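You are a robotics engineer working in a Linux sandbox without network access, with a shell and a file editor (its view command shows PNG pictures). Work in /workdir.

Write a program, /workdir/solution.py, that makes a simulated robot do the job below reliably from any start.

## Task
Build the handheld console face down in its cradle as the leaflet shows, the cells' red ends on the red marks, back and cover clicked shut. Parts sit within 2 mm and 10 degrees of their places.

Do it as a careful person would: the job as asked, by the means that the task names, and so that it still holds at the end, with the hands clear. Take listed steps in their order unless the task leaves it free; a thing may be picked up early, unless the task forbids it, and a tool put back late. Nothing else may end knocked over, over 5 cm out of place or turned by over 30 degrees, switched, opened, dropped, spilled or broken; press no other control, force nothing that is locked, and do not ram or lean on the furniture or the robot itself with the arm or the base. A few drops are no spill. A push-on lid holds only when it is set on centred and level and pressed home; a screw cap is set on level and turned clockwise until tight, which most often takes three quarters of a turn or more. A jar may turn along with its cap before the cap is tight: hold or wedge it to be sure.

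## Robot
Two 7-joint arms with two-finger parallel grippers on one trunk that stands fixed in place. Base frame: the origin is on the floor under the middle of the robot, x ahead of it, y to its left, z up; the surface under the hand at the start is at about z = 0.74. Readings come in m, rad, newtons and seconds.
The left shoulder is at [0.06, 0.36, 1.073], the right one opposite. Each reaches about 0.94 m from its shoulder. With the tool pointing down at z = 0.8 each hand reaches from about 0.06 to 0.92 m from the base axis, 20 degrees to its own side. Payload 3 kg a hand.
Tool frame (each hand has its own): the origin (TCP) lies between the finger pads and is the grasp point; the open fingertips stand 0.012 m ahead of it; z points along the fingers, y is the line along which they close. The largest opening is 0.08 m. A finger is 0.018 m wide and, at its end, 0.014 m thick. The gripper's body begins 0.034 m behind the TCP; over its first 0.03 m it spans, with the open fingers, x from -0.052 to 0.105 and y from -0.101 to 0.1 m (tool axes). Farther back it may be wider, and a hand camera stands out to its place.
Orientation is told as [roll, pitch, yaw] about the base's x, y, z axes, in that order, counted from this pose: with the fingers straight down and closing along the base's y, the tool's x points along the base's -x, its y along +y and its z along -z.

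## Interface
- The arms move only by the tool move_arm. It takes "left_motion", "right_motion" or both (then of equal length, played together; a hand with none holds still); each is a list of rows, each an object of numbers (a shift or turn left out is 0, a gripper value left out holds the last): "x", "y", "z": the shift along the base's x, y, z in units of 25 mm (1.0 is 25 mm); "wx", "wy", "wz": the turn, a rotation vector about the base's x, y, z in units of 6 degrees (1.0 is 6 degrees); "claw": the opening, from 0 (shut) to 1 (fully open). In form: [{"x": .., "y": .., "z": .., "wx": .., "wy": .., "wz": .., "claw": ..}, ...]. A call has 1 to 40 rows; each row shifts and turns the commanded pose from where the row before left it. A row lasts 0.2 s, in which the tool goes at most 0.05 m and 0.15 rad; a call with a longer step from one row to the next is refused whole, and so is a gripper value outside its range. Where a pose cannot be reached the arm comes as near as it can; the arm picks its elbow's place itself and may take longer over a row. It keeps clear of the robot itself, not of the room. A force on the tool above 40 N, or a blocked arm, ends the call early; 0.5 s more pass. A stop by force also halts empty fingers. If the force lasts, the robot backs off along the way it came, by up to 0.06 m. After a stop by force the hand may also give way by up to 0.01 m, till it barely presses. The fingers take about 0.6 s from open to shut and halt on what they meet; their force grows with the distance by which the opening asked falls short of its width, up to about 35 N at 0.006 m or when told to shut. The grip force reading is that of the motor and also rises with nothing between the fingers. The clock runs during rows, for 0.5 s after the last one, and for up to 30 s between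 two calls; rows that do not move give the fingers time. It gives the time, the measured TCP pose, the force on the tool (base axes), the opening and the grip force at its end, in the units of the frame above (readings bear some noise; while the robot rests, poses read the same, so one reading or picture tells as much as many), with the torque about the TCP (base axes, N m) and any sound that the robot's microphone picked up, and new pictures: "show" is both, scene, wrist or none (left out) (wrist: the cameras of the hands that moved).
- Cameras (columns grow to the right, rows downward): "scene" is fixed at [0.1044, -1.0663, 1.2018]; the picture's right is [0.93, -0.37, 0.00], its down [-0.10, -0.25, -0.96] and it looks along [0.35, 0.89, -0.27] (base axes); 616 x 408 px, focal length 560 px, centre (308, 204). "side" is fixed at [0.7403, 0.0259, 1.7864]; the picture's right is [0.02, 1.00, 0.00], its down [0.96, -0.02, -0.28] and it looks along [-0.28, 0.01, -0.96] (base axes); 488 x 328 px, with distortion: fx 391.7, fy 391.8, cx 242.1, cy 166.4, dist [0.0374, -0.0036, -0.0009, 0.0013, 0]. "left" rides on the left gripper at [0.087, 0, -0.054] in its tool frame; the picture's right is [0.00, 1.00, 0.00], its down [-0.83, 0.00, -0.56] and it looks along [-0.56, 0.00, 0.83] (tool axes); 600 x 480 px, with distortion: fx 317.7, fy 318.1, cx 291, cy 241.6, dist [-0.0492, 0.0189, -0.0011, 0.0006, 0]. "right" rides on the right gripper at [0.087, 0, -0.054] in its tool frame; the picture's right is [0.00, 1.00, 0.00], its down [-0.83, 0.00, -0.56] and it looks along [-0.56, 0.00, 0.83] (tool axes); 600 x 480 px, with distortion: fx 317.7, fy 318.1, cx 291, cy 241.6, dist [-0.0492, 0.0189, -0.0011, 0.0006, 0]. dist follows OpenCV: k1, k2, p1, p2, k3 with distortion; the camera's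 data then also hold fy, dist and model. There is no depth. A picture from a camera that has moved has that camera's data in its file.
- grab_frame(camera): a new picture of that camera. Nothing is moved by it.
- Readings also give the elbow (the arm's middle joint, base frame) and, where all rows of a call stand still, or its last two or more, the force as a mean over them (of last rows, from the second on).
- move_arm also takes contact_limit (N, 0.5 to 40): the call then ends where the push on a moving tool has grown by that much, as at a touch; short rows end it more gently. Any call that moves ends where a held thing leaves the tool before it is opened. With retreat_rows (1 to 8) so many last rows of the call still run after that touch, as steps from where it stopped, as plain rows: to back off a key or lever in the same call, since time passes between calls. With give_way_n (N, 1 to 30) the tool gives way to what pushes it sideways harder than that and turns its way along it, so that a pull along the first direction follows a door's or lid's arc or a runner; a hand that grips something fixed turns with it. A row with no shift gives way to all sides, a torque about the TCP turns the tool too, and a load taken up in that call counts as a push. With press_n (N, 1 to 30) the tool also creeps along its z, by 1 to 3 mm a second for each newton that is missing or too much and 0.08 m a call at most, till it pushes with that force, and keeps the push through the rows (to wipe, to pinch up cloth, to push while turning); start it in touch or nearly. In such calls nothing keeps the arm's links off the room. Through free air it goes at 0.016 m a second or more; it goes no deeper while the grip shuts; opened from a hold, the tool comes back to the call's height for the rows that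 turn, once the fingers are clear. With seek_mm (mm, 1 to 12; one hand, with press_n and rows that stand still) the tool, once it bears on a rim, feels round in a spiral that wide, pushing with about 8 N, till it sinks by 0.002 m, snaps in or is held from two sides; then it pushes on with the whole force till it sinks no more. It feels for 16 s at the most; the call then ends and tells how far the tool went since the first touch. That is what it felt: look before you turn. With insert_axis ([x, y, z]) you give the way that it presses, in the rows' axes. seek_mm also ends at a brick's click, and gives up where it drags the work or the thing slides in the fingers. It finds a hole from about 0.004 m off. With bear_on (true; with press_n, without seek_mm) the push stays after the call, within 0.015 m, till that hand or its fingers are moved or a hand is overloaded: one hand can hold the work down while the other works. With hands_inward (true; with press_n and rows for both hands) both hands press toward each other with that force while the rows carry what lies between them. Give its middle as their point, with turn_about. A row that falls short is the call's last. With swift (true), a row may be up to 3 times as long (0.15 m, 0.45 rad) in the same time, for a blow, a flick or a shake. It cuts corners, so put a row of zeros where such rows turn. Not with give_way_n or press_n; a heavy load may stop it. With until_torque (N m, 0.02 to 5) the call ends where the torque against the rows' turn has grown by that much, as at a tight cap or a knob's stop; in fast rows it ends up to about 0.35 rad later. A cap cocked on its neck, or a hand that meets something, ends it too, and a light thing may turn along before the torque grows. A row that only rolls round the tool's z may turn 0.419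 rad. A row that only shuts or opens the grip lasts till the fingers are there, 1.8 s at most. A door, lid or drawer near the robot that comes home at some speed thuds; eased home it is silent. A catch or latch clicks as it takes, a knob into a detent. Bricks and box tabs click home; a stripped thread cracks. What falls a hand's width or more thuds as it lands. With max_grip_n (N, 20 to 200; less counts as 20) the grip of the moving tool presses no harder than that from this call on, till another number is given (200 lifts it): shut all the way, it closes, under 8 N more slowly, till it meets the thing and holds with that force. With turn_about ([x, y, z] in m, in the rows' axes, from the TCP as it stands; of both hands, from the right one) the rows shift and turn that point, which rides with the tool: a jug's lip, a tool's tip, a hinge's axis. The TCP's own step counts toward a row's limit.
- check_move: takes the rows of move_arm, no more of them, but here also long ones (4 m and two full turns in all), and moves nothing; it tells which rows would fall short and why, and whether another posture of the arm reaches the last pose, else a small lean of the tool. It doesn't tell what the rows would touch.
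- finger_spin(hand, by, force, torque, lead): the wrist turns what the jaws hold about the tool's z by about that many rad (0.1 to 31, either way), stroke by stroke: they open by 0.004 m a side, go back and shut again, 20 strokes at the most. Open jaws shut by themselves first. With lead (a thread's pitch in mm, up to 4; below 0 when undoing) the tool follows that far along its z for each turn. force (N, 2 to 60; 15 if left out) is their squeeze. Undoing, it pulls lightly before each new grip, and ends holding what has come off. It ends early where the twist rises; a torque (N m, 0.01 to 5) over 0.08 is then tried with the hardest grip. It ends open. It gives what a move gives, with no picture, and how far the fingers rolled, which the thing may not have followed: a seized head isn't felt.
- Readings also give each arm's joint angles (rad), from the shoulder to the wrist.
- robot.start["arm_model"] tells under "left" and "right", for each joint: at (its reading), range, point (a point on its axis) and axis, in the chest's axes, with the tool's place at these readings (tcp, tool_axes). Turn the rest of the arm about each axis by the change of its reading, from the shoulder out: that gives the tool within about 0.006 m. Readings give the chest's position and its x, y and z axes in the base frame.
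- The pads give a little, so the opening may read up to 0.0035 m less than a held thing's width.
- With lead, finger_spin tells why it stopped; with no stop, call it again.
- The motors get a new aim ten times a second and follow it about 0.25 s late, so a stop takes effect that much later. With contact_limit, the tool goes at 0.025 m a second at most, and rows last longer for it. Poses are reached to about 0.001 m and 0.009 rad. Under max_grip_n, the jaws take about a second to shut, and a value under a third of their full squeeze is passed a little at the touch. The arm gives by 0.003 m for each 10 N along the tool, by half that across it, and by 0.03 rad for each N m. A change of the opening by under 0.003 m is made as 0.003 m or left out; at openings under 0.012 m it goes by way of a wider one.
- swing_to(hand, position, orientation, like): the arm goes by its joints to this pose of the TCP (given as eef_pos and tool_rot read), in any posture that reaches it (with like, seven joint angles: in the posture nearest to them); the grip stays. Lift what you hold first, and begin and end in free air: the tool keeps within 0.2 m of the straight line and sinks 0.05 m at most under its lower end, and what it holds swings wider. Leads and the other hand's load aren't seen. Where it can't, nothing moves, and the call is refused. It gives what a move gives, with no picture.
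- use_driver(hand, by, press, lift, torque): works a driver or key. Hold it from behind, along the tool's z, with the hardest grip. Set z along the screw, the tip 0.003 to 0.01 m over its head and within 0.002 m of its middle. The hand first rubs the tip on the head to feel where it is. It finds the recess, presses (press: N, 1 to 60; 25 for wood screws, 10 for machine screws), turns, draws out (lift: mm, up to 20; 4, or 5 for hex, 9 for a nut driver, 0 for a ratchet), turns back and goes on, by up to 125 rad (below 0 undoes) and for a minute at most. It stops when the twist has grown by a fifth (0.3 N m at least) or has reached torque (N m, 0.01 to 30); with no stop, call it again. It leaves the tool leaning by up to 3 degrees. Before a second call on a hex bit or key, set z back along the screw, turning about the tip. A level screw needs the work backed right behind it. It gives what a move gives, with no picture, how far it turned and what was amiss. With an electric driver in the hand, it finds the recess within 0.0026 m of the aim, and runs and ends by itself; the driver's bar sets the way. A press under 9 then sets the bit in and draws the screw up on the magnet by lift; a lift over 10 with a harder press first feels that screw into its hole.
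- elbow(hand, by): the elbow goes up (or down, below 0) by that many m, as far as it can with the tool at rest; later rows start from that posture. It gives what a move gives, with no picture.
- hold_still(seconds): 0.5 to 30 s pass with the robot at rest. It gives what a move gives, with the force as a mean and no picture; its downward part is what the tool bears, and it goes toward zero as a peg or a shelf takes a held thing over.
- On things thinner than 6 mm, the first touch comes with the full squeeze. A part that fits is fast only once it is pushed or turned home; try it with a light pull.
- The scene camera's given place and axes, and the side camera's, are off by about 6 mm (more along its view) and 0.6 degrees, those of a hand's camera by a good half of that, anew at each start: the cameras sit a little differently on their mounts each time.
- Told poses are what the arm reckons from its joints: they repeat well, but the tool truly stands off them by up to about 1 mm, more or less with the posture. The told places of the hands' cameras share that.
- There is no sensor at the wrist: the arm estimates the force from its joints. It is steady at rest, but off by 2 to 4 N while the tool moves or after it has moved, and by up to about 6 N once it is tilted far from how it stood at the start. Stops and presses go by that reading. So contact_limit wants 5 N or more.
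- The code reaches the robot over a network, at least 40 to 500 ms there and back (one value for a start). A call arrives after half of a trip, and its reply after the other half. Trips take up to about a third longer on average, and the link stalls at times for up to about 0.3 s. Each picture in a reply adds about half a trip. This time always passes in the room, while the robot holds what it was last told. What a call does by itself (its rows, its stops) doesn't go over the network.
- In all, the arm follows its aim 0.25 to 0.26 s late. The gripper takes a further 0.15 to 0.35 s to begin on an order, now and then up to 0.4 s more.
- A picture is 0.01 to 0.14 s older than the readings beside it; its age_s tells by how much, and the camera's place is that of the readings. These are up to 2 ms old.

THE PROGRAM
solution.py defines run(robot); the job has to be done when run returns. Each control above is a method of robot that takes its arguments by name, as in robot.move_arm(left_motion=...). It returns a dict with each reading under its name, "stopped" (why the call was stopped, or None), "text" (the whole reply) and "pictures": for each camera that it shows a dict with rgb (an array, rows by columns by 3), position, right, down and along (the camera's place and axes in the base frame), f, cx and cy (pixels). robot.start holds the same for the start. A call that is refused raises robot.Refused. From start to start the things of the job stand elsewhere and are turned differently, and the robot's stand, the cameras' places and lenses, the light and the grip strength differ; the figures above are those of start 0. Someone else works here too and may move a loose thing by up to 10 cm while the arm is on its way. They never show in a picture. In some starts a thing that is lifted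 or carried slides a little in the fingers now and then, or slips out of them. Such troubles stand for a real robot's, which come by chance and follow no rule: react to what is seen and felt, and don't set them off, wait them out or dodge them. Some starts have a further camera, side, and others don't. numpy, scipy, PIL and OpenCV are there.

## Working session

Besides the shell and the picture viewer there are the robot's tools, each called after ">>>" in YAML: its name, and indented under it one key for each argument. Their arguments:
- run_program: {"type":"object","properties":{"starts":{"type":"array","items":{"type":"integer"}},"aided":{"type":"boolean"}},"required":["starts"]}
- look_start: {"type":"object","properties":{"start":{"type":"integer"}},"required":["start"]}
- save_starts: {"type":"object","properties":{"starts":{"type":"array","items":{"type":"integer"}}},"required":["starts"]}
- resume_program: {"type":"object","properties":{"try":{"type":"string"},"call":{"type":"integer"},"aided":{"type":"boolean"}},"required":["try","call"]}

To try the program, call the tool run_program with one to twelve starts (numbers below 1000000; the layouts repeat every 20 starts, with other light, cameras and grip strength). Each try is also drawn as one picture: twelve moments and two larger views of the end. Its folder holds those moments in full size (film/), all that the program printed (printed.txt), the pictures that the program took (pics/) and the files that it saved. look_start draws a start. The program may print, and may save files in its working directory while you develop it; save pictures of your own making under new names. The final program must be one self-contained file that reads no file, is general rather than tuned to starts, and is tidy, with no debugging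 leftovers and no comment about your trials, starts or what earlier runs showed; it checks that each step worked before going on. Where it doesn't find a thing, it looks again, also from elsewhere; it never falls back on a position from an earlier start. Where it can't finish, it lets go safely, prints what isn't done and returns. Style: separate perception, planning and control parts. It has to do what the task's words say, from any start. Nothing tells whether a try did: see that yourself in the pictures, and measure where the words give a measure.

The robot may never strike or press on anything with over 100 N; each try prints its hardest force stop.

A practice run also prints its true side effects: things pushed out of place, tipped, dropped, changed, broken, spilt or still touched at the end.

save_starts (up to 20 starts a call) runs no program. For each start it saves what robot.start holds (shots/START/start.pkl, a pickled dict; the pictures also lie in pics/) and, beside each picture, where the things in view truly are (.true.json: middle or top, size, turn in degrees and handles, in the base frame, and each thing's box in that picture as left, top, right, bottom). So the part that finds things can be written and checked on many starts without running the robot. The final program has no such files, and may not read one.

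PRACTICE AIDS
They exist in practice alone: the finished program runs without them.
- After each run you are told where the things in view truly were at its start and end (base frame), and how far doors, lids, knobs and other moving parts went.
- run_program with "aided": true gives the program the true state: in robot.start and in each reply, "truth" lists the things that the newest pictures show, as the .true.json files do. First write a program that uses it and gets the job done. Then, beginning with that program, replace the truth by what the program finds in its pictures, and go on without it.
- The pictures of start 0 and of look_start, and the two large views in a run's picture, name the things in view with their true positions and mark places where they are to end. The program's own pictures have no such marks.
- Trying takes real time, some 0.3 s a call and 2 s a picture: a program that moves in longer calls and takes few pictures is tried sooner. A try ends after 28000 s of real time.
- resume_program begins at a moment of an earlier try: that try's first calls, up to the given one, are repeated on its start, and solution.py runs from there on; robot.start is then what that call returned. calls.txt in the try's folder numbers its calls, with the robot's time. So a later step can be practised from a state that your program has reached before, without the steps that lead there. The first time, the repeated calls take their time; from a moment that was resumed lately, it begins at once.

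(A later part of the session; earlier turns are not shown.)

```bash
cd /workdir; sed -n 900,1330p solution.py
```

```text
            pose, sides = self.footprint(view, outline, 6)
            compact = cv2.contourArea(outline) > 0.45 * np.prod(cv2.minAreaRect(outline)[1])
            on_table = carry(inverse(self.cradle), pose[:3, 3])[0] > -230 and self.off_board(pose[:3, 3]) < 150
            if compact and on_table and sides.max() < 260:
                self.boxes.append(box(*sides / 2, (-6, np.clip(0.6 * sides.min(), 12, 28) - 6)).moved(pose))


Planes = namedtuple('Planes', 'normals offsets cut')


def tangent_planes(view, spot):
    """Planes through the camera that touch a spot from all sides. Where it is cut, the part may reach beyond them."""
    rays = view.rays(spot.outline) @ view.pose[:3, :3]
    angles = np.arange(24) * np.pi / 12
    across = np.c_[np.cos(angles), np.sin(angles)]
    reaches = across @ (rays[:, :2] / rays[:, 2:]).T + 0.3 / view.focal[0]
    normals = unit(np.c_[across, -reaches.max(1)]) @ view.pose[:3, :3].T
    return normals, normals @ view.eye, spot.cut[reaches.argmax(1)]


def misses_of(planes, reaches):
    """How far a part that reaches so far along their normals falls short of the planes, and how much that counts."""
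    misses = planes.offsets - reaches
    return misses, np.where(planes.cut & (misses < 0), 0.2, 1.0)


def misfit_of(part, misses, weights):
    return (weights * np.log(1 + (misses / (0.04 * part.shape.radius + 0.4)) ** 2)).mean(-1)


def poses_within(part, planes, middle):
    """Unlike poses in which the part touches the planes from inside, the best first."""
    hull, radius, normals = part.shape.hull - part.middle, part.shape.radius, planes.normals
    axes = np.concatenate([turns(24)[:, :3, :3], Rotation.random(250, random_state=0).as_matrix()])
    middles = np.tile(middle, (len(axes), 1))
    for scale in (0.4, 0.3, 0.2, 0.15, 0.1, 0.07, 0.05, 0.04, 0.04, 0.04):
        arms = hull[(normals @ axes @ hull.T).argmax(2)] @ axes.transpose(0, 2, 1)
        misses, weights = misses_of(planes, ((arms + middles[:, None]) * normals).sum(2))
        rows = np.concatenate([0 * arms + normals, np.cross(arms, normals) / radius], 2)
        weighed = rows.transpose(0, 2, 1) * (weights / (1 + (misses / (scale * radius + 0.4)) ** 2))[:, None]
        change = np.linalg.solve(weighed @ rows + 0.1 * np.eye(6), weighed @ misses[..., None])[..., 0]
        middles, axes = middles + change[:, :3], Rotation.from_rotvec(change[:, 3:] / radius).as_matrix() @ axes
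    misfits = misfit_of(part, misses, weights)
    found, left = [], np.argsort(misfits)[:np.sum(misfits < misfits.min() + 0.8)]
    while len(left) and len(found) < 16:
        found.append(frame(middles[left[0]], axes[left[0]]) @ frame(-part.middle))
        likeness = np.einsum('nij,wij->nw', axes[left], axes[left[0]] @ part.ways[:, :3, :3]).max(1)
        left = left[likeness < 1 + 2 * np.cos(np.radians(20))]
    return found


def evidence(views, shape, pose, blockers):
    """The length of the shape's edges that the pictures bear out, less a share of all of it, per mm of its radius."""
    total = 0.0
    for view in views:
        points, tangents = view.edges_of(shape, pose, blockers)
        if len(points):
            points, tangents = carry(pose, points), tangents @ pose[:3, :3].T
            lengths = np.linalg.norm(np.cross(tangents, unit(points - view.eye)), axis=1) * shape.step
            total += lengths @ (view.support(points[None], tangents[None])[0] - 0.25)
    return total / shape.radius / len(views)


def spun(views, part, pose, reach, blockers=()):
    """The pose turned about its z to where the pictures bear it out best."""
    poses = [pose @ turn(EZ, angle) for angle in np.arange(-reach, reach + 0.1, 2.5)]
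    return max(poses, key=lambda p: evidence(views, part.shape, p, blockers))


def marks_shown(views, part, pose):
    """The share of the part's coloured marks that show where this pose would have them."""
    shown = []
    for view, (colour, place) in product(views, part.marks):
        pixel = view.project(carry(pose, place))
        if view.shows(pixel):
            shown.append(view.labels[round(pixel[1]), round(pixel[0])] == COLOURS.index(colour))
    return np.mean(shown) if shown else 0.0


def likelihood(views, part, pose):
    """What speaks for a pose beside the edges: a broad part is seldom turned over, and marks tell its ends apart."""
    return part.steadiness * (tilt_of(pose) < 45) + 2 * marks_shown(views, part, pose)


def colours_shown(view, part, pose):
    """The share of the part at this pose that shows in its colours. Within the console, all greys count alike."""
    pixels = view.project(carry(pose, part.middle + 0.9 * (part.shape.skin - part.middle)))
    labels = view.labels[tuple(np.rint(pixels[view.shows(pixels)]).astype(int).T[::-1])]
    return share(labels, list(part.colours) + ['black', 'white', 'mat'] * ('grey' in part.colours))


def flattened(part, pose):
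    """The pose turned so that the part lies flat on the side that is most nearly down, and by what angle."""
    axis = max(np.r_[pose[:3, :3].T, -pose[:3, :3].T], key=lambda a: a[2])
    turned = nudged(pose @ frame(part.middle), np.r_[0, 0, 0, np.cross(axis, EZ) / np.sinc(np.arccos(min(1, axis[2])) / np.pi)])
    return turned @ frame(-part.middle), np.degrees(np.arccos(min(1, axis[2])))


def twins_of(part, pose, leeway):
    """The other lies in which the part fills the same box as at this pose, give or take a share of its sides."""
    lies = [pose]
    for axes in Rotation.create_group('O').as_matrix():
        twin = pose @ frame(part.middle, axes) @ frame(-part.middle)
        if np.allclose(abs(axes) @ part.size, part.size, leeway) and all(part.angle_between(twin, lie) > 45 for lie in lies):
            lies.append(twin)
    return lies[1:]


Sighting = namedtuple('Sighting', 'worth support pose')


def ranked(sightings):
    return sorted(sightings, key=lambda sighting: -sighting.worth)


def flat_lies(views, part, middle, blockers):
    """The poses near a place, each flat on a long side of the part, that the pictures' edges bear out best."""
    lies = []
    for axes, yaw in product(Rotation.create_group('O').as_matrix(), range(0, 90, 10)):
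        lie = level(*middle, yaw) @ frame(axes=axes) @ frame(-part.middle)
        if abs(axes[2]) @ part.size < 1.3 * np.median(part.size) and all(part.angle_between(lie, other) > 8 for other in lies):
            lies.append(lie)
    scans = [scan(views, part.shape, lie, np.eye(3), 6, 1.5, blockers) for lie in lies]
    return [pose for pose, _ in sorted(scans, key=lambda s: -s[1])[:10]]


def locate(views, spots, part, middle, blockers, expected, thorough):
    """The sightings of the part that fit its spots and edges in the views, the best first.

    Some views may lack a spot. A thorough search does not count on the spots if they lead to no good sighting.
    """
    planes = Planes(*map(np.concatenate, zip(*(tangent_planes(view, spot) for view, spot in zip(views, spots) if spot))))
    random = np.random.default_rng(0)

    def tried(pose, lean):
        pose, support = fit(views, part.shape, pose, stiffness((2, 2, 2, lean, lean, 6)), (5, 4, 3, 2, 2, 2), blockers)
        pose = part.upright(pose)
        misfit = misfit_of(part, *misses_of(planes, (carry(pose, part.shape.hull) @ planes.normals.T).max(0)))
        likely = 0.5 * (lean < 1) + likelihood(views, part, pose)
        return Sighting(evidence(views, part.shape, pose, blockers) - misfit + likely, support, pose)

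    def tries(pose):
        flat, angle = flattened(part, part.upright(pose))
        return [tried(pose, 6)] + ([tried(flat, 0.001)] if angle < 15 else [])

    guesses = poses_within(part, planes, middle)
    guesses += [level(*carry(pose, part.middle)[:2], middle[2] - 0.7 * part.size[2], yaw_of(pose)) for pose in guesses[:2]]
    if not all(spots):
        sight = unit(views[0].eye - middle)
        guesses = [scan(views, part.shape, pose, [sight], 12, 0.7, blockers)[0] for pose in guesses] + guesses
    if expected is not None:
        flat = flattened(part, expected)[0]
        guesses.append(shifted(flat, carry(guesses[0], part.middle) - carry(flat, part.middle)))
    found = ranked(sum(map(tries, guesses), []))
    if thorough and found[0].support < 0.42:
        found = ranked(sum(map(tries, flat_lies(views, part, middle, blockers)), found))
    for count in range(40):
        if count >= 6 and found[0].support > 0.48:
            break
        jolt = random.normal(0, np.r_[1.2, 1.2, 1.2, 3.5 / np.sqrt(part.size @ part.size - part.size ** 2)])
        chosen = found[random.integers(min(len(found), 1 + count % 4 * 2))].pose
        found = ranked(found + tries(chosen @ nudged(frame(part.middle), jolt) @ frame(-part.middle)))
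    base = frame(part.shape.solids[0].pose[:3, 3])
    for _ in range(4):
        best = found[0]
        overturned = spun(views, part, best.pose @ base @ turn(EX, 180) @ inverse(base), 45, blockers)
        found = ranked(sum(map(tries, twins_of(part, best.pose, 0.15) + [overturned]), found))
        found = ranked(found + tries(spun(views, part, found[0].pose, 45, blockers)))
        if found[0].worth < best.worth + 0.1:
            break
    return found


def sighting_near(views, part, seat, blockers):
    """The best sighting of the part at or a little over its seat, the wrong way round if that is clearly better."""
    def tried(pose):
        pose, support = fit(views, part.shape, pose, stiffness((1.5, 1.5, 3, 8, 8, 3)), (4, 4, 3, 2, 2, 2), blockers)
        return Sighting(evidence(views, part.shape, pose, blockers) + likelihood(views, part, pose), support, pose)

    best = ranked([tried(shifted(seat, height * EZ)) for height in (0, 2, 4, 6.5)])[0]
    twins = ranked(tried(part.upright(twin)) for twin in twins_of(part, best.pose, 0.001))
    return twins[0] if twins[0].worth > best.worth + 0.2 else best


def pose_beside(views, part, pose, blockers):
    """The pose within a small level shift of this one that the pictures bear out best, and its support."""
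    pose = scan(views, part.shape, pose, [EX, EY], 3, 0.5, blockers)[0]
    return fit(views, part.shape, pose, stiffness((1.5, 1.5, 0.03, 0.03, 0.03, 1)), (4, 3, 2, 2, 2, 2), blockers)


def in_hand(view, part, hold, held, directions, reach, spread):
    """The held part's pose in the hand and its support, sought along these axes of the tool round the supposed pose."""
    shape, axes = part.shape, view.hand[:3, :3]
    if hold.soft:
        shape = shape.squeezed(held[1, :3], view.opening / hold.width)
    pose = scan([view], shape, view.hand @ held, np.array(directions) @ axes.T, reach, 0.4)[0]
    pose, support = fit([view], shape, pose, stiffness(spread, axes), (3, 3, 2, 2, 2, 2))
    return inverse(view.hand) @ pose, support


def as_gripped(view, part, hold, held):
    """Closing fingers draw a part in a little, but don't move it across their pads."""
    return in_hand(view, part, hold, held, [EZ], 4, (0.1, 0.3, 1, 0.7, 0.7, 0.7))


def as_carried(view, part, hold, held):
    """One picture shows well how a part has moved across the line of sight."""
    across = unit(np.cross(EY, carry(held, part.middle) - LENS[:3, 3]))
    return in_hand(view, part, hold, held, [across], 5, (0.5, 0.5, 0.5, 2, 2, 2))


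def shift_of(part, a, b):
    """How far the part's outline moves, on average, from one pose to another."""
    return np.linalg.norm(carry(a, part.shape.hull) - carry(b, part.shape.hull), axis=1).mean()


# ======================================================================
# Planning: reach, room, routes, viewpoints and grasps.
# ======================================================================

SHOULDER = dict(left=np.array([60.0, 360, 1073]), right=np.array([60.0, -360, 1073]))
PARKING = dict(left=(400.0, 504.0), right=(400.0, -504.0))
MIDDLE_SWING = dict(left=-45.0, right=45.0)
NO_LOAD = np.empty((0, 3))


def bearing(side, hand):
    """The yaw at which the wrist would be in the middle of its range."""
    x, y, _ = hand[:3, 3] - SHOULDER[side]
    return np.degrees(np.arctan2(y, x)) + MIDDLE_SWING[side]


def swing(side, hand):
    """How far the wrist is turned from the middle of its range."""
    return wrap(yaw_of(hand @ DOWN) - bearing(side, hand))


def wrist_of(hand):
    return carry(hand, (0, 0, -207))


def slack(side, hand):
    """The length of arm that is left over with the hand at this pose."""
    wrist = wrist_of(hand) - SHOULDER[side]
    along = wrist @ hand[:3, 2]
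    return 708 - np.hypot(np.linalg.norm(wrist - along * hand[:3, 2]) - 88, along)


def berth(side, hand):
    """How far the hand and its wrist keep from the other arm where that is parked."""
    x, y = next(place for other, place in PARKING.items() if other != side)
    return min(np.hypot(max(0, point[0] - x), point[1] - y) for point in (hand[:3, 3], wrist_of(hand)))


def in_reach(side, hand):
    return slack(side, hand) > 0 and abs(swing(side, hand)) < 150 and berth(side, hand) > 260


def poses_between(side, start, end, step=40.0):
    """Poses on the straight way from start to end, turning the way round that the wrist allows."""
    yaws = [bearing(side, pose) + swing(side, pose) for pose in (start, end)]
    leans = [twist_between(np.eye(4), pose @ DOWN @ turn(EZ, -yaw)) for pose, yaw in zip((start, end), yaws)]
    change = leans[1] - leans[0]
    count = int(max(np.linalg.norm(change[:3]) / step,
                    (abs(yaws[1] - yaws[0]) + np.degrees(np.linalg.norm(change[3:]))) / (0.2 * step))) + 1
    return [nudged(np.eye(4), leans[0] + t * change) @ turn(EZ, yaws[0] + t * (yaws[1] - yaws[0])) @ DOWN
            for t in np.arange(1, count + 1) / count]


class Relief:
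    """The height of whatever stands highest at each place of a square, with the solids grown by a margin."""

    def __init__(self, solids, middle, half, cell, margin, headroom):
        self.corner, self.cell = np.array(middle[:2]) - half, cell
        self.heights = np.zeros((int(2 * half / cell) + 1,) * 2)
        for solid in solids:
            extent = abs(solid.pose[:2, :3]) @ (solid.half + margin)
            low, high = (np.clip(self.index(solid.pose[:2, 3] + s * extent) + (s > 0), 0, len(self.heights)) for s in SIDES)
            if (high > low).all():
                places = np.stack(np.mgrid[low[0]:high[0], low[1]:high[1], 0:1], -1)[:, :, 0] * cell + (*self.corner, 0)
                enter, leave = solid.pierce(places, EZ, margin)
                patch = self.heights[low[0]:high[0], low[1]:high[1]]
                np.maximum(patch, np.where(enter < leave, leave - margin + headroom, 0), out=patch)

    def index(self, places):
        return np.rint((places - self.corner) / self.cell).astype(int)

    def room(self, points):
        """By how much the points could sink together before one meets something."""
        i, j = np.clip(self.index(points[:, :2]), 0, len(self.heights) - 1).T
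        return (points[:, 2] - self.heights[i, j]).min()


@lru_cache(maxsize=None)
def hand_skin(inner, outer):
    """Points on the fingertips, and on the rest of the hand."""
    return (np.concatenate([s.skin(2) for s in fingertips(inner, outer)]),
            np.concatenate([s.skin(7) for s in shanks(outer)] + [s.skin(14) for s in PALM[:-2]]
                           + [s.skin(40) for s in PALM[-2:]]))


class Site:
    """The things on the bench, coarse all over and fine round one place, for trying the hand in."""

    def __init__(self, solids, middle=(0, 0), margin=1.0):
        self.solids, self.middle, self.margin = solids, middle, margin
        self.coarse = Relief(solids, (600, 0), 750, 3, 8, 2.5)

    @cached_property
    def fine(self):
        return Relief(self.solids, self.middle, 100, 0.5, self.margin, 0.6)

    def room(self, hand, inner, outer):
        """By how much the hand could sink while its fingers go from one opening to the other."""
        tips, rest = hand_skin(inner, outer)
        return min(self.fine.room(carry(hand, tips)), self.coarse.room(carry(hand, rest)))

    def headroom(self, hand, opening=FULL_OPENING, load=NO_LOAD):
        """By how much the travelling hand, with the points of its load, clears everything."""
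        tips, rest = hand_skin(opening, opening)
        return self.coarse.room(carry(hand, np.concatenate([tips[::5], rest, load])))

    def route(self, side, start, end, opening=FULL_OPENING, load=NO_LOAD):
        """Poses that lead from start to end: up as little as need be, across, and down."""
        detours = [[], [hand_pose((min(start[0, 3], end[0, 3]) - 120, (start[1, 3] + end[1, 3]) / 2, 0))]]
        low, high = sorted((start[2, 3], end[2, 3]))
        for rise, detour in sorted(product(range(0, 300, 10), detours), key=lambda o: o[0] + 60 * len(o[1])):
            heights = [max(pose[2, 3], low + rise) for pose in (start, end)]
            heights[1:1] = [max(heights)] * len(detour)
            stops = [shifted(pose, (z - pose[2, 3]) * EZ) for pose, z in zip([start, *detour, end], heights)]
            way = (pose for a, b in zip(stops, stops[1:]) for pose in [a] + poses_between(side, a, b, 20))
            if all(self.headroom(pose, opening, load) > 6 for pose in way):
                break
        return stops + [end]

    def in_sight(self, target, eye):
        return not any(s.hides(target, eye) for s in self.solids if s.distance(target) > 8)


def looking(target, distance, yaw, pitch):
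    """The hand's pose that has the target in the middle of its camera's picture."""
    hand = hand_pose((0, 0, 0), yaw, pitch)
    return shifted(hand, target - carry(hand @ LENS, (0, 0, distance)))


def viewpoints(side, site, hand, target, distance, count, spread=0.0):
    """Hand poses that show the target: first from above, then from sides as unlike as little turning allows."""
    options, chosen = [], []
    for yaw, pitch in product(range(0, 360, 20), (34, 22, 8, -8, -22)):
        for farther in (0, 25, 60):
            pose = looking(target, distance + farther, yaw, pitch)
            if in_reach(side, pose) and site.headroom(pose) > 5 and site.in_sight(target, carry(pose, LENS[:3, 3])):
                cramp = max(0, 350 - np.linalg.norm((wrist_of(pose) - SHOULDER[side])[:2]))
                options.append((pose, 0.4 * farther + 30 * (pitch < -10) + 0.2 * cramp))
                break

    def axis(pose):
        return (pose @ LENS)[:3, 2]

    def unlike(pose):
        return min(np.degrees(np.arccos(min(1.0, axis(pose) @ axis(c)))) + spread * gap_between(pose, c)[1] for c in chosen)

    def worth(pose, fault):
        effort = abs(swing(side, pose) - swing(side, (chosen or [hand])[-1]))
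        if not chosen:
            return -np.degrees(np.arccos(min(1.0, -axis(pose)[2]))) - 0.08 * effort - fault
        return unlike(pose) - 0.12 * effort - fault

    while options and len(chosen) < count:
        chosen.append(max(options, key=lambda option: worth(*option))[0])
        options = [(pose, fault) for pose, fault in options if unlike(pose) > 11]
    return chosen


Transfer = namedtuple('Transfer', 'seats side hold grasp opening goal drop')
SEATING_PITCHES = (0, -5, 5, -10, 10, -15, 15, -22, 22, -30, 30)


def released(hold):
    """The opening that lets go of a part."""
    return max(hold.width + 3.6, 13.0)


def release_room(site, hand, hold):
    """By how much the hand could sink while it lets go; the fingers may overshoot their opening."""
    return site.room(hand, hold.width, released(hold) + 4) - 0.5


def grasp_at(hold, angle, pitch, spot, slide=0.0):
    """The hand's pose in the part's axes, at the least bite on a spot of the faces, which slides across the pad."""
    back = np.array([np.sin(np.radians(pitch)), np.cos(np.radians(pitch))]) + 1e-9
    border = min((hold.half * np.sign(back) - spot) / back)
    return (hold.base @ turn(EZ, angle) @ hand_pose((spot[0], 0, spot[1]), 0, pitch)
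            @ frame((slide, 0, hold.bite - border - TIP)))


def set_on(part, pose, place):
    """The pose shifted so that the part stands just over the place."""
    return shifted(pose, place - np.r_[carry(pose, part.middle)[:2], carry(pose, part.skin)[:, 2].min() - 0.4])


def strain(side, hand):
    """A cost that grows as the arm nears the end of its reach or its wrist's range."""
    return max(0, 30 - slack(side, hand)) / 30 + max(0, abs(swing(side, hand)) - 120) / 30


class Planner:
    """Plans how a part gets from where it lies into its seat, or to a better place to be taken from.

    It keeps the fingers a margin from the fixed things and the boxes. It shuns the hand's poses that have failed,
    and the tilts at which the part has been set down before.
    """

    def __init__(self, bench, part, pose, side, boxes, margin, failed, tilts):
        self.bench, self.part, self.pose, self.side, self.failed, self.tilts = bench, part, pose, side, failed, tilts
        self.solids = bench.fixed() + boxes
        self.around = Site(self.solids, pose[:3, 3], margin)
        self.with_part = Site(part.shape.placed(pose), pose[:3, 3])
        self.seat = bench.shell @ part.seat

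    @cached_property
    def seat_grasps(self):
        """(cost, side, hold, grasp, room) of the grasps with which the part can be let go over its seat."""
        site, found = Site(self.bench.fixed(), self.seat[:3, 3]), []
        for hold in (hold for hold in self.part.holds[:2] if hold.from_above):
            for angle, pitch, slide in product(hold.angles, SEATING_PITCHES, hold.slides):
                grasp = grasp_at(hold, angle, pitch, (slide, 0))
                sides = [side for side in SHOULDER if in_reach(side, self.seat @ grasp)]
                if sides:
                    room = release_room(site, self.seat @ grasp, hold)
                    cost = max(0, -room) + 0.22 * abs(pitch) + 0.03 * abs(slide) - 0.2 * np.clip(room, 0, hold.extra)
```

```bash
cd /workdir; sed -n 1330,1760p solution.py
```

```text
                    cost = max(0, -room) + 0.22 * abs(pitch) + 0.03 * abs(slide) - 0.2 * np.clip(room, 0, hold.extra)
                    found += [(cost + strain(side, self.seat @ grasp), side, hold, grasp, room) for side in sides]
        return sorted(found, key=lambda f: f[0])

    def take(self, pose, hold, grasp, spare):
        """The grasp, made deeper by up to the spare length, and the opening to approach with; or None."""
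        def room(deeper, opening):
            hand = pose @ grasp @ frame(deeper * EZ)
            skin = carry(inverse(hand) @ pose, self.part.skin)
            if any(tip.distance(skin).min() < 0.4 for tip in fingertips(hold.width + 2, opening)):
                return -np.inf
            return min(self.around.room(hand, hold.width, opening), self.with_part.room(hand, opening, opening))

        if any(np.less(gap_between(pose @ grasp, hand), (5, 14)).all() for hand in self.failed):
            return None
        for opening in (min(FULL_OPENING, hold.width + 9), hold.width + 4):
            if room(0, opening) >= -hold.graze:
                deeper = np.clip(min(spare, room(0, opening)), 0, hold.extra)
                return grasp @ frame(deeper * EZ * (room(deeper, opening) > -0.01)), opening
        return None

    def transfers(self, places, leeway, lean):
        """The ways to go on with the part, the best first. If it leans by more than so much, it is set upright first."""
        if tilt_of(self.pose) < lean:
            yield from islice(self.seatings(leeway), 6)
        for place in places():
            yield from islice(self.restagings(place), 3)
        if tilt_of(self.pose) < 30:
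            yield from islice(self.seatings(15), 12)

    def seatings(self, leeway):
        """Transfers straight into the seat that cost at most the leeway more than the best grasp, the best first."""
        options = []
        for cost, side, hold, grasp, room in self.seat_grasps:
            if cost < self.seat_grasps[0][0] + leeway and len(options) < 1500:
                for way in self.part.ways:
                    hand = self.pose @ way @ grasp
                    if hand[2, 2] < -0.8 and in_reach(side, hand):
                        effort = 0.003 * abs(swing(side, hand) - swing(side, self.seat @ grasp)) + 0.3 * (side != self.side)
                        options.append((cost + effort + strain(side, hand) + 0.03 * tilt_of(hand @ DOWN), side, hold, grasp, room, way))
        for _, side, hold, grasp, room, way in sorted(options, key=lambda o: o[0]):
            taken = self.take(self.pose @ way, hold, grasp, room)
            if taken:
                yield Transfer(True, side, hold, way @ taken[0], taken[1], self.part.seat @ inverse(way), max(0, -room))

    def restagings(self, place):
        """Transfers that set the part down at the place as nearly upright as can be, the best first."""
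        site, options, hull = Site(self.solids, place), [], self.part.shape.hull
        puts = np.arange(-54, 61, 6)
        ups = np.array([hand_pose((0, 0, 0), 0, put)[2, :3] for put in puts])
        tips, rest = hand_skin(0, 0)
        depths = np.maximum((-tips @ ups.T).max(0) - 2, (-rest @ ups.T).max(0) + 2.5)
        for hold, (angle, pitch) in ((h, way) for h in self.part.holds for way in product(h.angles, range(-180, 180, 6))):
            axes = hold.base @ hand_pose((0, 0, 0), angle, pitch)
            lean, roll = tilt_of(self.pose @ axes @ DOWN), abs(self.pose[2] @ axes[:, 1])
            if lean < 56 and roll < 0.6:
                up = ups @ axes[:3, :3].T
                lies = np.degrees(np.arccos(np.clip((up @ self.part.ways[:, :3, 2].T).max(1), -1, 1)))
                floor = (up @ hull.T).min(1)
                costs = 0.1 * lies + 5 * (up @ self.part.middle - floor) / self.part.shape.radius + 0.02 * (lean + abs(puts)) + 4 * roll
                costs += 3 * (lies > 3) * sum(abs(lies - tilt) < 9 for tilt in self.tilts)
                for spot, slide in product(hold.spots, (0, -3, 3, -6, 6)):
                    grasp = grasp_at(hold, angle, pitch, spot, slide)
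                    extra = 0.06 * abs(slide) + 1.7 * abs(spot).sum() / self.part.shape.radius
                    clear = [k for k in np.argsort(costs) if up[k] @ grasp[:3, 3] - floor[k] > depths[k]]
                    options += [(costs[k] + extra, puts[k], hold, grasp) for k in clear[:3]]
        for _, put, hold, grasp in sorted(options, key=lambda o: o[0]):
            sides = [side for side in sorted(SHOULDER, key=lambda s: s != self.side) if in_reach(side, self.pose @ grasp)]
            if sides and self.take(self.pose, hold, grasp, 0):
                for side in sorted(sides, key=lambda s: strain(s, self.pose @ grasp)):
                    transfer = self.set_down(site, side, hold, grasp, put, place)
                    if transfer:
                        yield transfer

    def rescues(self, place):
        """Transfers that take the part by whatever the fingers can reach of it, and set it down as it is at the place."""
        options, middle = [], carry(self.pose, self.part.middle)
        for hold in self.part.nips:
            for angle, pitch in product(hold.angles, range(-180, 180, 12)):
                axes = self.pose @ hold.base @ hand_pose((0, 0, 0), angle, pitch)
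                lean, roll = tilt_of(axes @ DOWN), abs(axes[2, 1])
                for spot, slide in product(hold.spots, (0, -4, 4, -7, 7)) if lean < 46 and roll < 0.6 else ():
                    grasp = grasp_at(hold, angle, pitch, spot, slide)
                    lever = np.linalg.norm((carry(self.pose @ hold.base @ turn(EZ, angle), (spot[0], 0, spot[1])) - middle)[:2])
                    options.append((0.02 * lean + 2 * roll + 0.1 * abs(slide) + 0.05 * lever + 2 / (1 + hold.width), hold, grasp))
        goal = set_on(self.part, self.pose, place)
        for _, hold, grasp in sorted(options, key=lambda o: o[0]):
            sides = [side for side in SHOULDER if in_reach(side, self.pose @ grasp) and in_reach(side, goal @ grasp)]
            taken = sides and self.take(self.pose, hold, grasp, hold.extra)
            if taken:
                side = min(sides, key=lambda s: strain(s, self.pose @ grasp) + 0.3 * (s != self.side))
                yield Transfer(False, side, hold, *taken, inverse(self.bench.shell) @ goal, 0)

    def set_down(self, site, side, hold, grasp, pitch, place):
        """The transfer that ends with the hand at this pitch and the part on the place, turned as for its seat; or None."""
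        def goal_at(yaw):
            return set_on(self.part, hand_pose((0, 0, 0), yaw, pitch) @ inverse(grasp), place)

        def awkwardness(goal):
            turned = min(abs(wrap(yaw_of(goal @ way) - yaw_of(self.seat))) for way in self.part.ways[:4])
            return strain(side, goal @ grasp) + 0.003 * (turned + abs(swing(side, goal @ grasp) - swing(side, self.pose @ grasp)))

        for goal in sorted((g for g in map(goal_at, range(0, 360, 15)) if in_reach(side, g @ grasp)), key=awkwardness):
            room = site.room(goal @ grasp, hold.width, released(hold))
            if room > -1.0 - hold.graze and site.fine.room(carry(goal, self.part.skin)) > -1:
                deeper, opening = self.take(self.pose, hold, grasp, room)
                return Transfer(False, side, hold, deeper, opening, inverse(self.bench.shell) @ goal, max(0, -room))
        return None


def is_obstructed(bench, part, transfer):
    """Whether a loose thing is in the way of the part or the hand where the transfer ends."""
    goal, hold = bench.shell @ transfer.goal, transfer.hold
    site = Site(bench.boxes, goal[:3, 3])
    return not transfer.seats and min(site.fine.room(carry(goal, part.skin)),
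                                      site.room(goal @ transfer.grasp, hold.width, released(hold))) < -1


def pressing(bench, part, sides):
    """The side and pose of a shut hand on the middle of the seated part that has room to sink, and that room."""
    seat = bench.shell @ part.seat
    site, top = Site(bench.fixed(), seat[:3, 3], 1.5), carry(seat, (part.crown + TIP) * EZ)
    hands = [hand_pose(top, yaw_of(seat) + yaw) for yaw in range(0, 360, 180 if part.lodges else 15)]

    def cost(side, hand, room):
        return strain(side, hand) + 0.002 * abs(swing(side, hand)) + 0.3 * (side != sides[0]) - min(2, room)

    return min(((side, hand, site.room(hand, 0, 0)) for side in sides for hand in hands), key=lambda option: cost(*option))


def open_ways(bench, part, pose):
    """Level shifts of the part that nothing blocks, those first that leave most room round it."""
    points, cell = carry(pose, part.skin), 0.5
    ground = Relief(bench.fixed() + bench.boxes, pose[:3, 3], part.shape.radius + 70, cell, 0, 0)
    gaps = cell * cv2.distanceTransform(np.uint8(ground.heights < points[:, 2].max() - 4), cv2.DIST_L2, 5)
    least, options = min(0, ground.room(points)) - 1.5, []
    for direction in turns(16)[:, :3, 0]:
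        for length in range(4, 33, 2):
            moved = points + length * direction
            options.append((np.minimum(gaps[tuple(ground.index(moved[:, :2]).T)], 25).mean() - 0.05 * length, length * direction))
            if ground.room(moved) < least:
                break
    return [shift for _, shift in sorted(options, key=lambda option: -option[0])]


def draggings(bench, part, pose, shifts):
    """(side, pose, shift) for a shut hand on the top of the part that has room for one of the shifts."""
    points = carry(pose, part.skin)
    top = points[points[:, 2] > points[:, 2].max() - 0.5].mean(0)
    site, options = Site(bench.fixed() + bench.boxes, top), []
    touches = [(0, 0), (0, -6), (0, 6), (25, -FINGER_HALF), (-25, FINGER_HALF)]
    for side, yaw, (pitch, x), y in product(SHOULDER, range(0, 360, 15), touches, (0, -6, 6, -11, 11)):
        hand = hand_pose(top, yaw, pitch) @ frame((-x, -y, -TIP))
        if in_reach(side, hand) and site.room(hand, 0, 0) > 1:
            options.append((strain(side, hand) + 0.002 * abs(swing(side, hand)) + 0.1 * (abs(x) + abs(y)), side, hand))
    for shift, (_, side, hand) in product(shifts, sorted(options, key=lambda option: option[0])):
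        way = [shifted(hand, share * shift) for share in (1, 0.66, 0.33)]
        if all(in_reach(side, stop) and site.room(stop, 0, 0) > 1 for stop in way):
            yield side, hand, shift


def free_places(bench, sides, near, radius=0.0):
    """Places on the board that the arms reach well, those with room to spare for this radius and near a point first."""
    solids = bench.boxes + bench.console_screens() + bench.placed([LEAFLET])
    places = carry(bench.cradle, [(x, y, BOARD) for x in range(-150, 80, 10) for y in range(-300, 301, 10)])
    room = np.min([solid.distance(places + 3 * EZ) for solid in solids], 0)
    far = np.max([np.linalg.norm((places - SHOULDER[side])[:, :2], axis=1) for side in sides], 0)
    way = sum(np.linalg.norm(places - point, axis=1) for point in (bench.cradle[:3, 3], near))
    worth = np.minimum(room, max(70, radius + 15)) - np.maximum(far - 700, 0) - 0.02 * way
    chosen = []
    for place in places[np.argsort(-worth)[:400]]:
        if all(np.linalg.norm(place - other) > 45 for other in chosen):
            chosen.append(place)
    return chosen[:4]


# ======================================================================
# Control: the arms.
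# ======================================================================

GRIP_FORCE, TOUCH_FORCE, HARDEST_PRESS = 20, 7, 29


class Setback(Exception):
    """A step did not go as planned; it may be tried again."""


class DeadEnd(Exception):
    """The job cannot go on."""


def rows_through(start, poses):
    twists = (twist_between(a, b) for a, b in zip([start] + poses, poses))
    return [dict(zip(('x', 'y', 'z', 'wx', 'wy', 'wz'), np.r_[t[:3] / 25, np.degrees(t[3:]) / 6].tolist())) for t in twists]


class Arm:
    """One arm with its gripper and camera. `aim` is where its last order should bring the hand."""

    def __init__(self, robot, side):
        self.robot, self.side = robot, side
        self.offset, self.mount, self.mat_colour, self.clicks = np.zeros(3), LENS, None, 0
        self.read(robot.start)
        self.aim, self.easy_posture = self.pose, self.joints
        self.random = np.random.default_rng(0)

    def order(self, control, **arguments):
        try:
            self.read(control(**arguments))
        except self.robot.Refused as refusal:
            self.aim = self.pose
            raise Setback(str(refusal)) from refusal

    def read(self, reply):
        self.reply = reply
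        axes = Rotation.from_euler('xyz', reply[self.side + '_tool_rot']).as_matrix()
        self.pose = frame(1000 * np.array(reply[self.side + '_eef_pos']) + self.offset, axes) @ DOWN
        self.opening = 1000 * reply[self.side + '_gripper_width']
        self.force, self.joints = np.array(reply[self.side + '_force']), list(reply[self.side + '_joint angles'])
        self.clicks += any(word in str(reply.get('heard')) for word in ('snap', 'click'))

    def correct(self, by):
        """Adds a shift to all readings of the hand's place."""
        self.offset, self.pose, self.aim = self.offset + by, shifted(self.pose, by), shifted(self.aim, by)

    def view(self):
        """A picture from where the hand stands."""
        if self.side not in self.reply['pictures']:
            self.play([{}], look=True)
        picture = self.reply['pictures'][self.side]
        axes = Rotation.from_matrix(np.array([picture['right'], picture['down'], picture['along']]).T).as_matrix()
        return View(picture, frame(self.pose[:3, 3], axes @ LENS[:3, :3].T), self.opening, self.mount, self.mat_colour)

    def play(self, rows, look=False, **options):
        """Runs the rows, and tells whether they ran to their end."""
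        for first in range(0, len(rows), 40):
            show = 'wrist' if look and first + 40 >= len(rows) else 'none'
            self.order(self.robot.move_arm, **{self.side + '_motion': rows[first:first + 40]}, show=show, **options)
            if self.reply['stopped']:
                self.aim = self.pose
                return False
        return True

    def path(self, targets, step):
        poses = [self.aim]
        for target in targets:
            if max(gap_between(poses[-1], target)) > 0.01:
                poses += poses_between(self.side, poses[-1], target, step)
        return poses[1:]

    def can_follow(self, targets):
        """Whether the arm could go through the targets without falling short."""
        step = 60
        while len(self.path(targets, step)) > 40:
            step *= 1.3
        rows = rows_through(self.aim, self.path(targets, step))
        return 'fall short' not in self.robot.check_move(**{self.side + '_motion': rows})['text']

    def move(self, *targets, step=40.0, opening=None, rest=1, look=False, gain=0.5, **options):
        """Goes through the targets in straight lines, at step mm a row; tells whether it arrived."""
        rows = rows_through(self.aim, self.path(targets, step)) + [{} for _ in range(rest)] or [{}]
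        if opening is not None:
            rows[0]['claw'] = min(1.0, opening / FULL_OPENING)
        self.aim = targets[-1]
        if not self.play(rows, look, **options):
            return False
        distance, angle = gap_between(self.aim, self.pose)
        arrived = distance < 4 and angle < 2
        self.aim = nudged(self.aim, (gain if arrived else 1.0) * twist_between(self.aim, self.pose))
        return arrived

    def has_lost(self, width):
        """Whether a thing of this width is gone from between the fingers."""
        return 'left the tool' in (self.reply['stopped'] or '') or self.opening < width - 4.5

    def is_wound_up(self):
        """Whether the upper arm has rolled so far that it nears its stop."""
        return abs(self.joints[2]) > 1.6

    def unwind(self, pose):
        """Swings to a pose in free air, in the posture that the arm began in."""
        self.order(self.robot.swing_to, hand=self.side, position=((pose[:3, 3] - self.offset) / 1000).tolist(),
                   orientation=Rotation.from_matrix((pose @ DOWN)[:3, :3]).as_euler('xyz').tolist(), like=self.easy_posture)
        self.aim = self.pose

    def rise(self, by, step=8.0, **options):
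        return self.move(shifted(self.aim, by * EZ), step=step, **options)

    def bear_down(self, by):
        """Orders the hand deeper into what it rests on, which the arm's give turns into a push; gives that push."""
        self.aim = shifted(self.aim, -by * EZ)
        self.play([{'z': -by / 3 / 25}] * 3 + [{}] * 2)
        return self.force[2]

    def settle(self, target, point, slop):
        """Lands on the target till a point of the hand is within the slop (across, up) of its place, or the hand bears."""
        free = self.force[2]
        for count in range(14):
            miss = carry(self.pose, point) - carry(target, point)
            close = max(np.hypot(*miss[:2]) / slop[0], abs(miss[2]) / slop[1]) < 1 + max(0, count - 6) / 8
            if close or miss[2] > 0 and self.force[2] > free + TOUCH_FORCE:
                break
            dither = np.r_[0, 0, 0, np.radians(self.random.uniform(-0.25, 0.25, 2)), 0]
            if not self.move(shifted(target, 2 * EZ), nudged(target, dither), gain=max(0.3, 1 / (count + 2))):
                raise Setback('the hand was stopped')

    def grip(self, opening, look=False, **options):
        return self.play([{'claw': min(1.0, opening / FULL_OPENING)}, {}, {}], look, **options)

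    def let_go(self, opening):
        """Opens the fingers and rises; fingers that have come to rest round something else are freed of that first."""
        self.grip(opening)
        if self.opening > opening + 1.5:
            self.grip(self.opening + 5)
        self.rise(20)


class Crew:
    """Both arms at the bench. One works while the other is parked."""

    def __init__(self, robot, table_height):
        self.arms = {side: Arm(robot, side) for side in SHOULDER}
        self.arm = self.arms['left']
        self.bench = Bench(level(640, 0, table_height - TABLE))

    def use(self, side):
        if side != self.arm.side:
            self.park()
            self.arm = self.arms[side]
        return self.arm

    def sides(self):
        """The working arm's side, then the other's."""
        return sorted(self.arms, key=lambda side: side != self.arm.side)

    def persist(self, step, tries, goal):
        """Repeats a step till it tells that it is done. After a setback the hand rises clear."""
        reason = 'it did not come right'
        for _ in range(tries):
            try:
                if step():
                    return
            except Setback as setback:
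                reason = setback
                self.arm.rise(20)
        raise DeadEnd(f'could not {goal}: {reason}')

    def park(self):
        pose = hand_pose((*PARKING[self.arm.side], self.bench.cradle[2, 3] + 240))
        self.travel(pose)
        if self.arm.is_wound_up():
            self.arm.unwind(pose)

    def stand_clear(self):
        try:
            self.park()
        except Setback as setback:
            print(f'The {self.arm.side} hand is not parked: {setback}.')

    def site(self, solids=()):
        return Site(self.bench.fixed() + self.bench.boxes + list(solids))

    def route(self, start, end, opening=FULL_OPENING, load=NO_LOAD, solids=()):
        """The way between two poses; a long one stays above anything that may have been put on the board."""
        far = np.linalg.norm((start - end)[:2, 3]) > 80 or gap_between(start, end)[1] > 15
        site = self.site(list(solids) + self.bench.placed([box(1500, 1500, (TABLE, 16))]) * bool(far))
        return site.route(self.arm.side, start, end, opening, load)

    def travel(self, pose, solids=(), look=False):
        self.arm.move(*self.route(self.arm.aim, pose, solids=solids), opening=FULL_OPENING, look=look)
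        if self.arm.reply['stopped']:
            raise Setback('the hand met something on its way')

    def go(self, pose, solids=(), look=False):
        """Takes the empty hand to a pose, or as near as it comes; the solids are further things in its way."""
        if self.arm.is_wound_up():
            self.park()
        self.travel(pose, solids, look)

    def view_from(self, pose, solids=()):
        self.go(pose, solids, look=True)
        return self.arm.view()

    def viewpoints(self, target, distance, count, spread=0.0):
        """Poses that show the target, for the working arm if it has good ones, or else for the other."""
        site = self.site()
        options = {side: viewpoints(side, site, arm.aim, target, distance, count, spread) for side, arm in self.arms.items()}

        def worth(side):
            poses = options[side]
            return len(poses) and len(poses) - 3 * (poses[0] @ LENS)[2, 2] + 0.3 * (side == self.arm.side)

        return options[self.use(max(options, key=worth)).side]


# ======================================================================
# Control: looking round the bench.
# ======================================================================


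def apart(a, b):
    return np.linalg.norm((a - b)[:2])


class Scout:
    """Takes the cameras where they are needed, and keeps the bench's picture up to date."""

    def __init__(self, crew):
        self.crew, self.bench = crew, crew.bench
        self.overview, self.emptied = [], []

    def get_bearings(self):
        """Finds the front shell in its cradle, gauges both cameras on it, and looks over the bench."""
        height = self.bench.cradle[2, 3]
        for side, x, y in (('right', 620, 0), ('left', 620, 120), ('right', 620, -160), ('left', 520, 0)):
            self.crew.use(side)
            likeness, shell = spot_shell(self.crew.view_from(looking(np.array([x, y, height]), 400, 0, 12)), height)
            if likeness > 0.5:
                self.bench.cradle = self.bench.shell = shell
                self.bench.cradle = self.bench.shell = self.gauge('right')
                error = (self.gauge('left') - self.bench.cradle)[:3, 3]
                self.crew.arm.correct(-error)
                self.survey()
                return True
        raise Setback('the front shell was not found')

    def gauge(self, side):
        """Measures how an arm's camera is mounted, and gives the shell's pose as that arm reckons it."""
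        arm = self.crew.use(side)
        for distance in (175, 195, 160):
            poses = viewpoints(side, self.crew.site(), arm.aim, carry(self.bench.cradle, 5 * EZ), distance, 6, 0.4)
```

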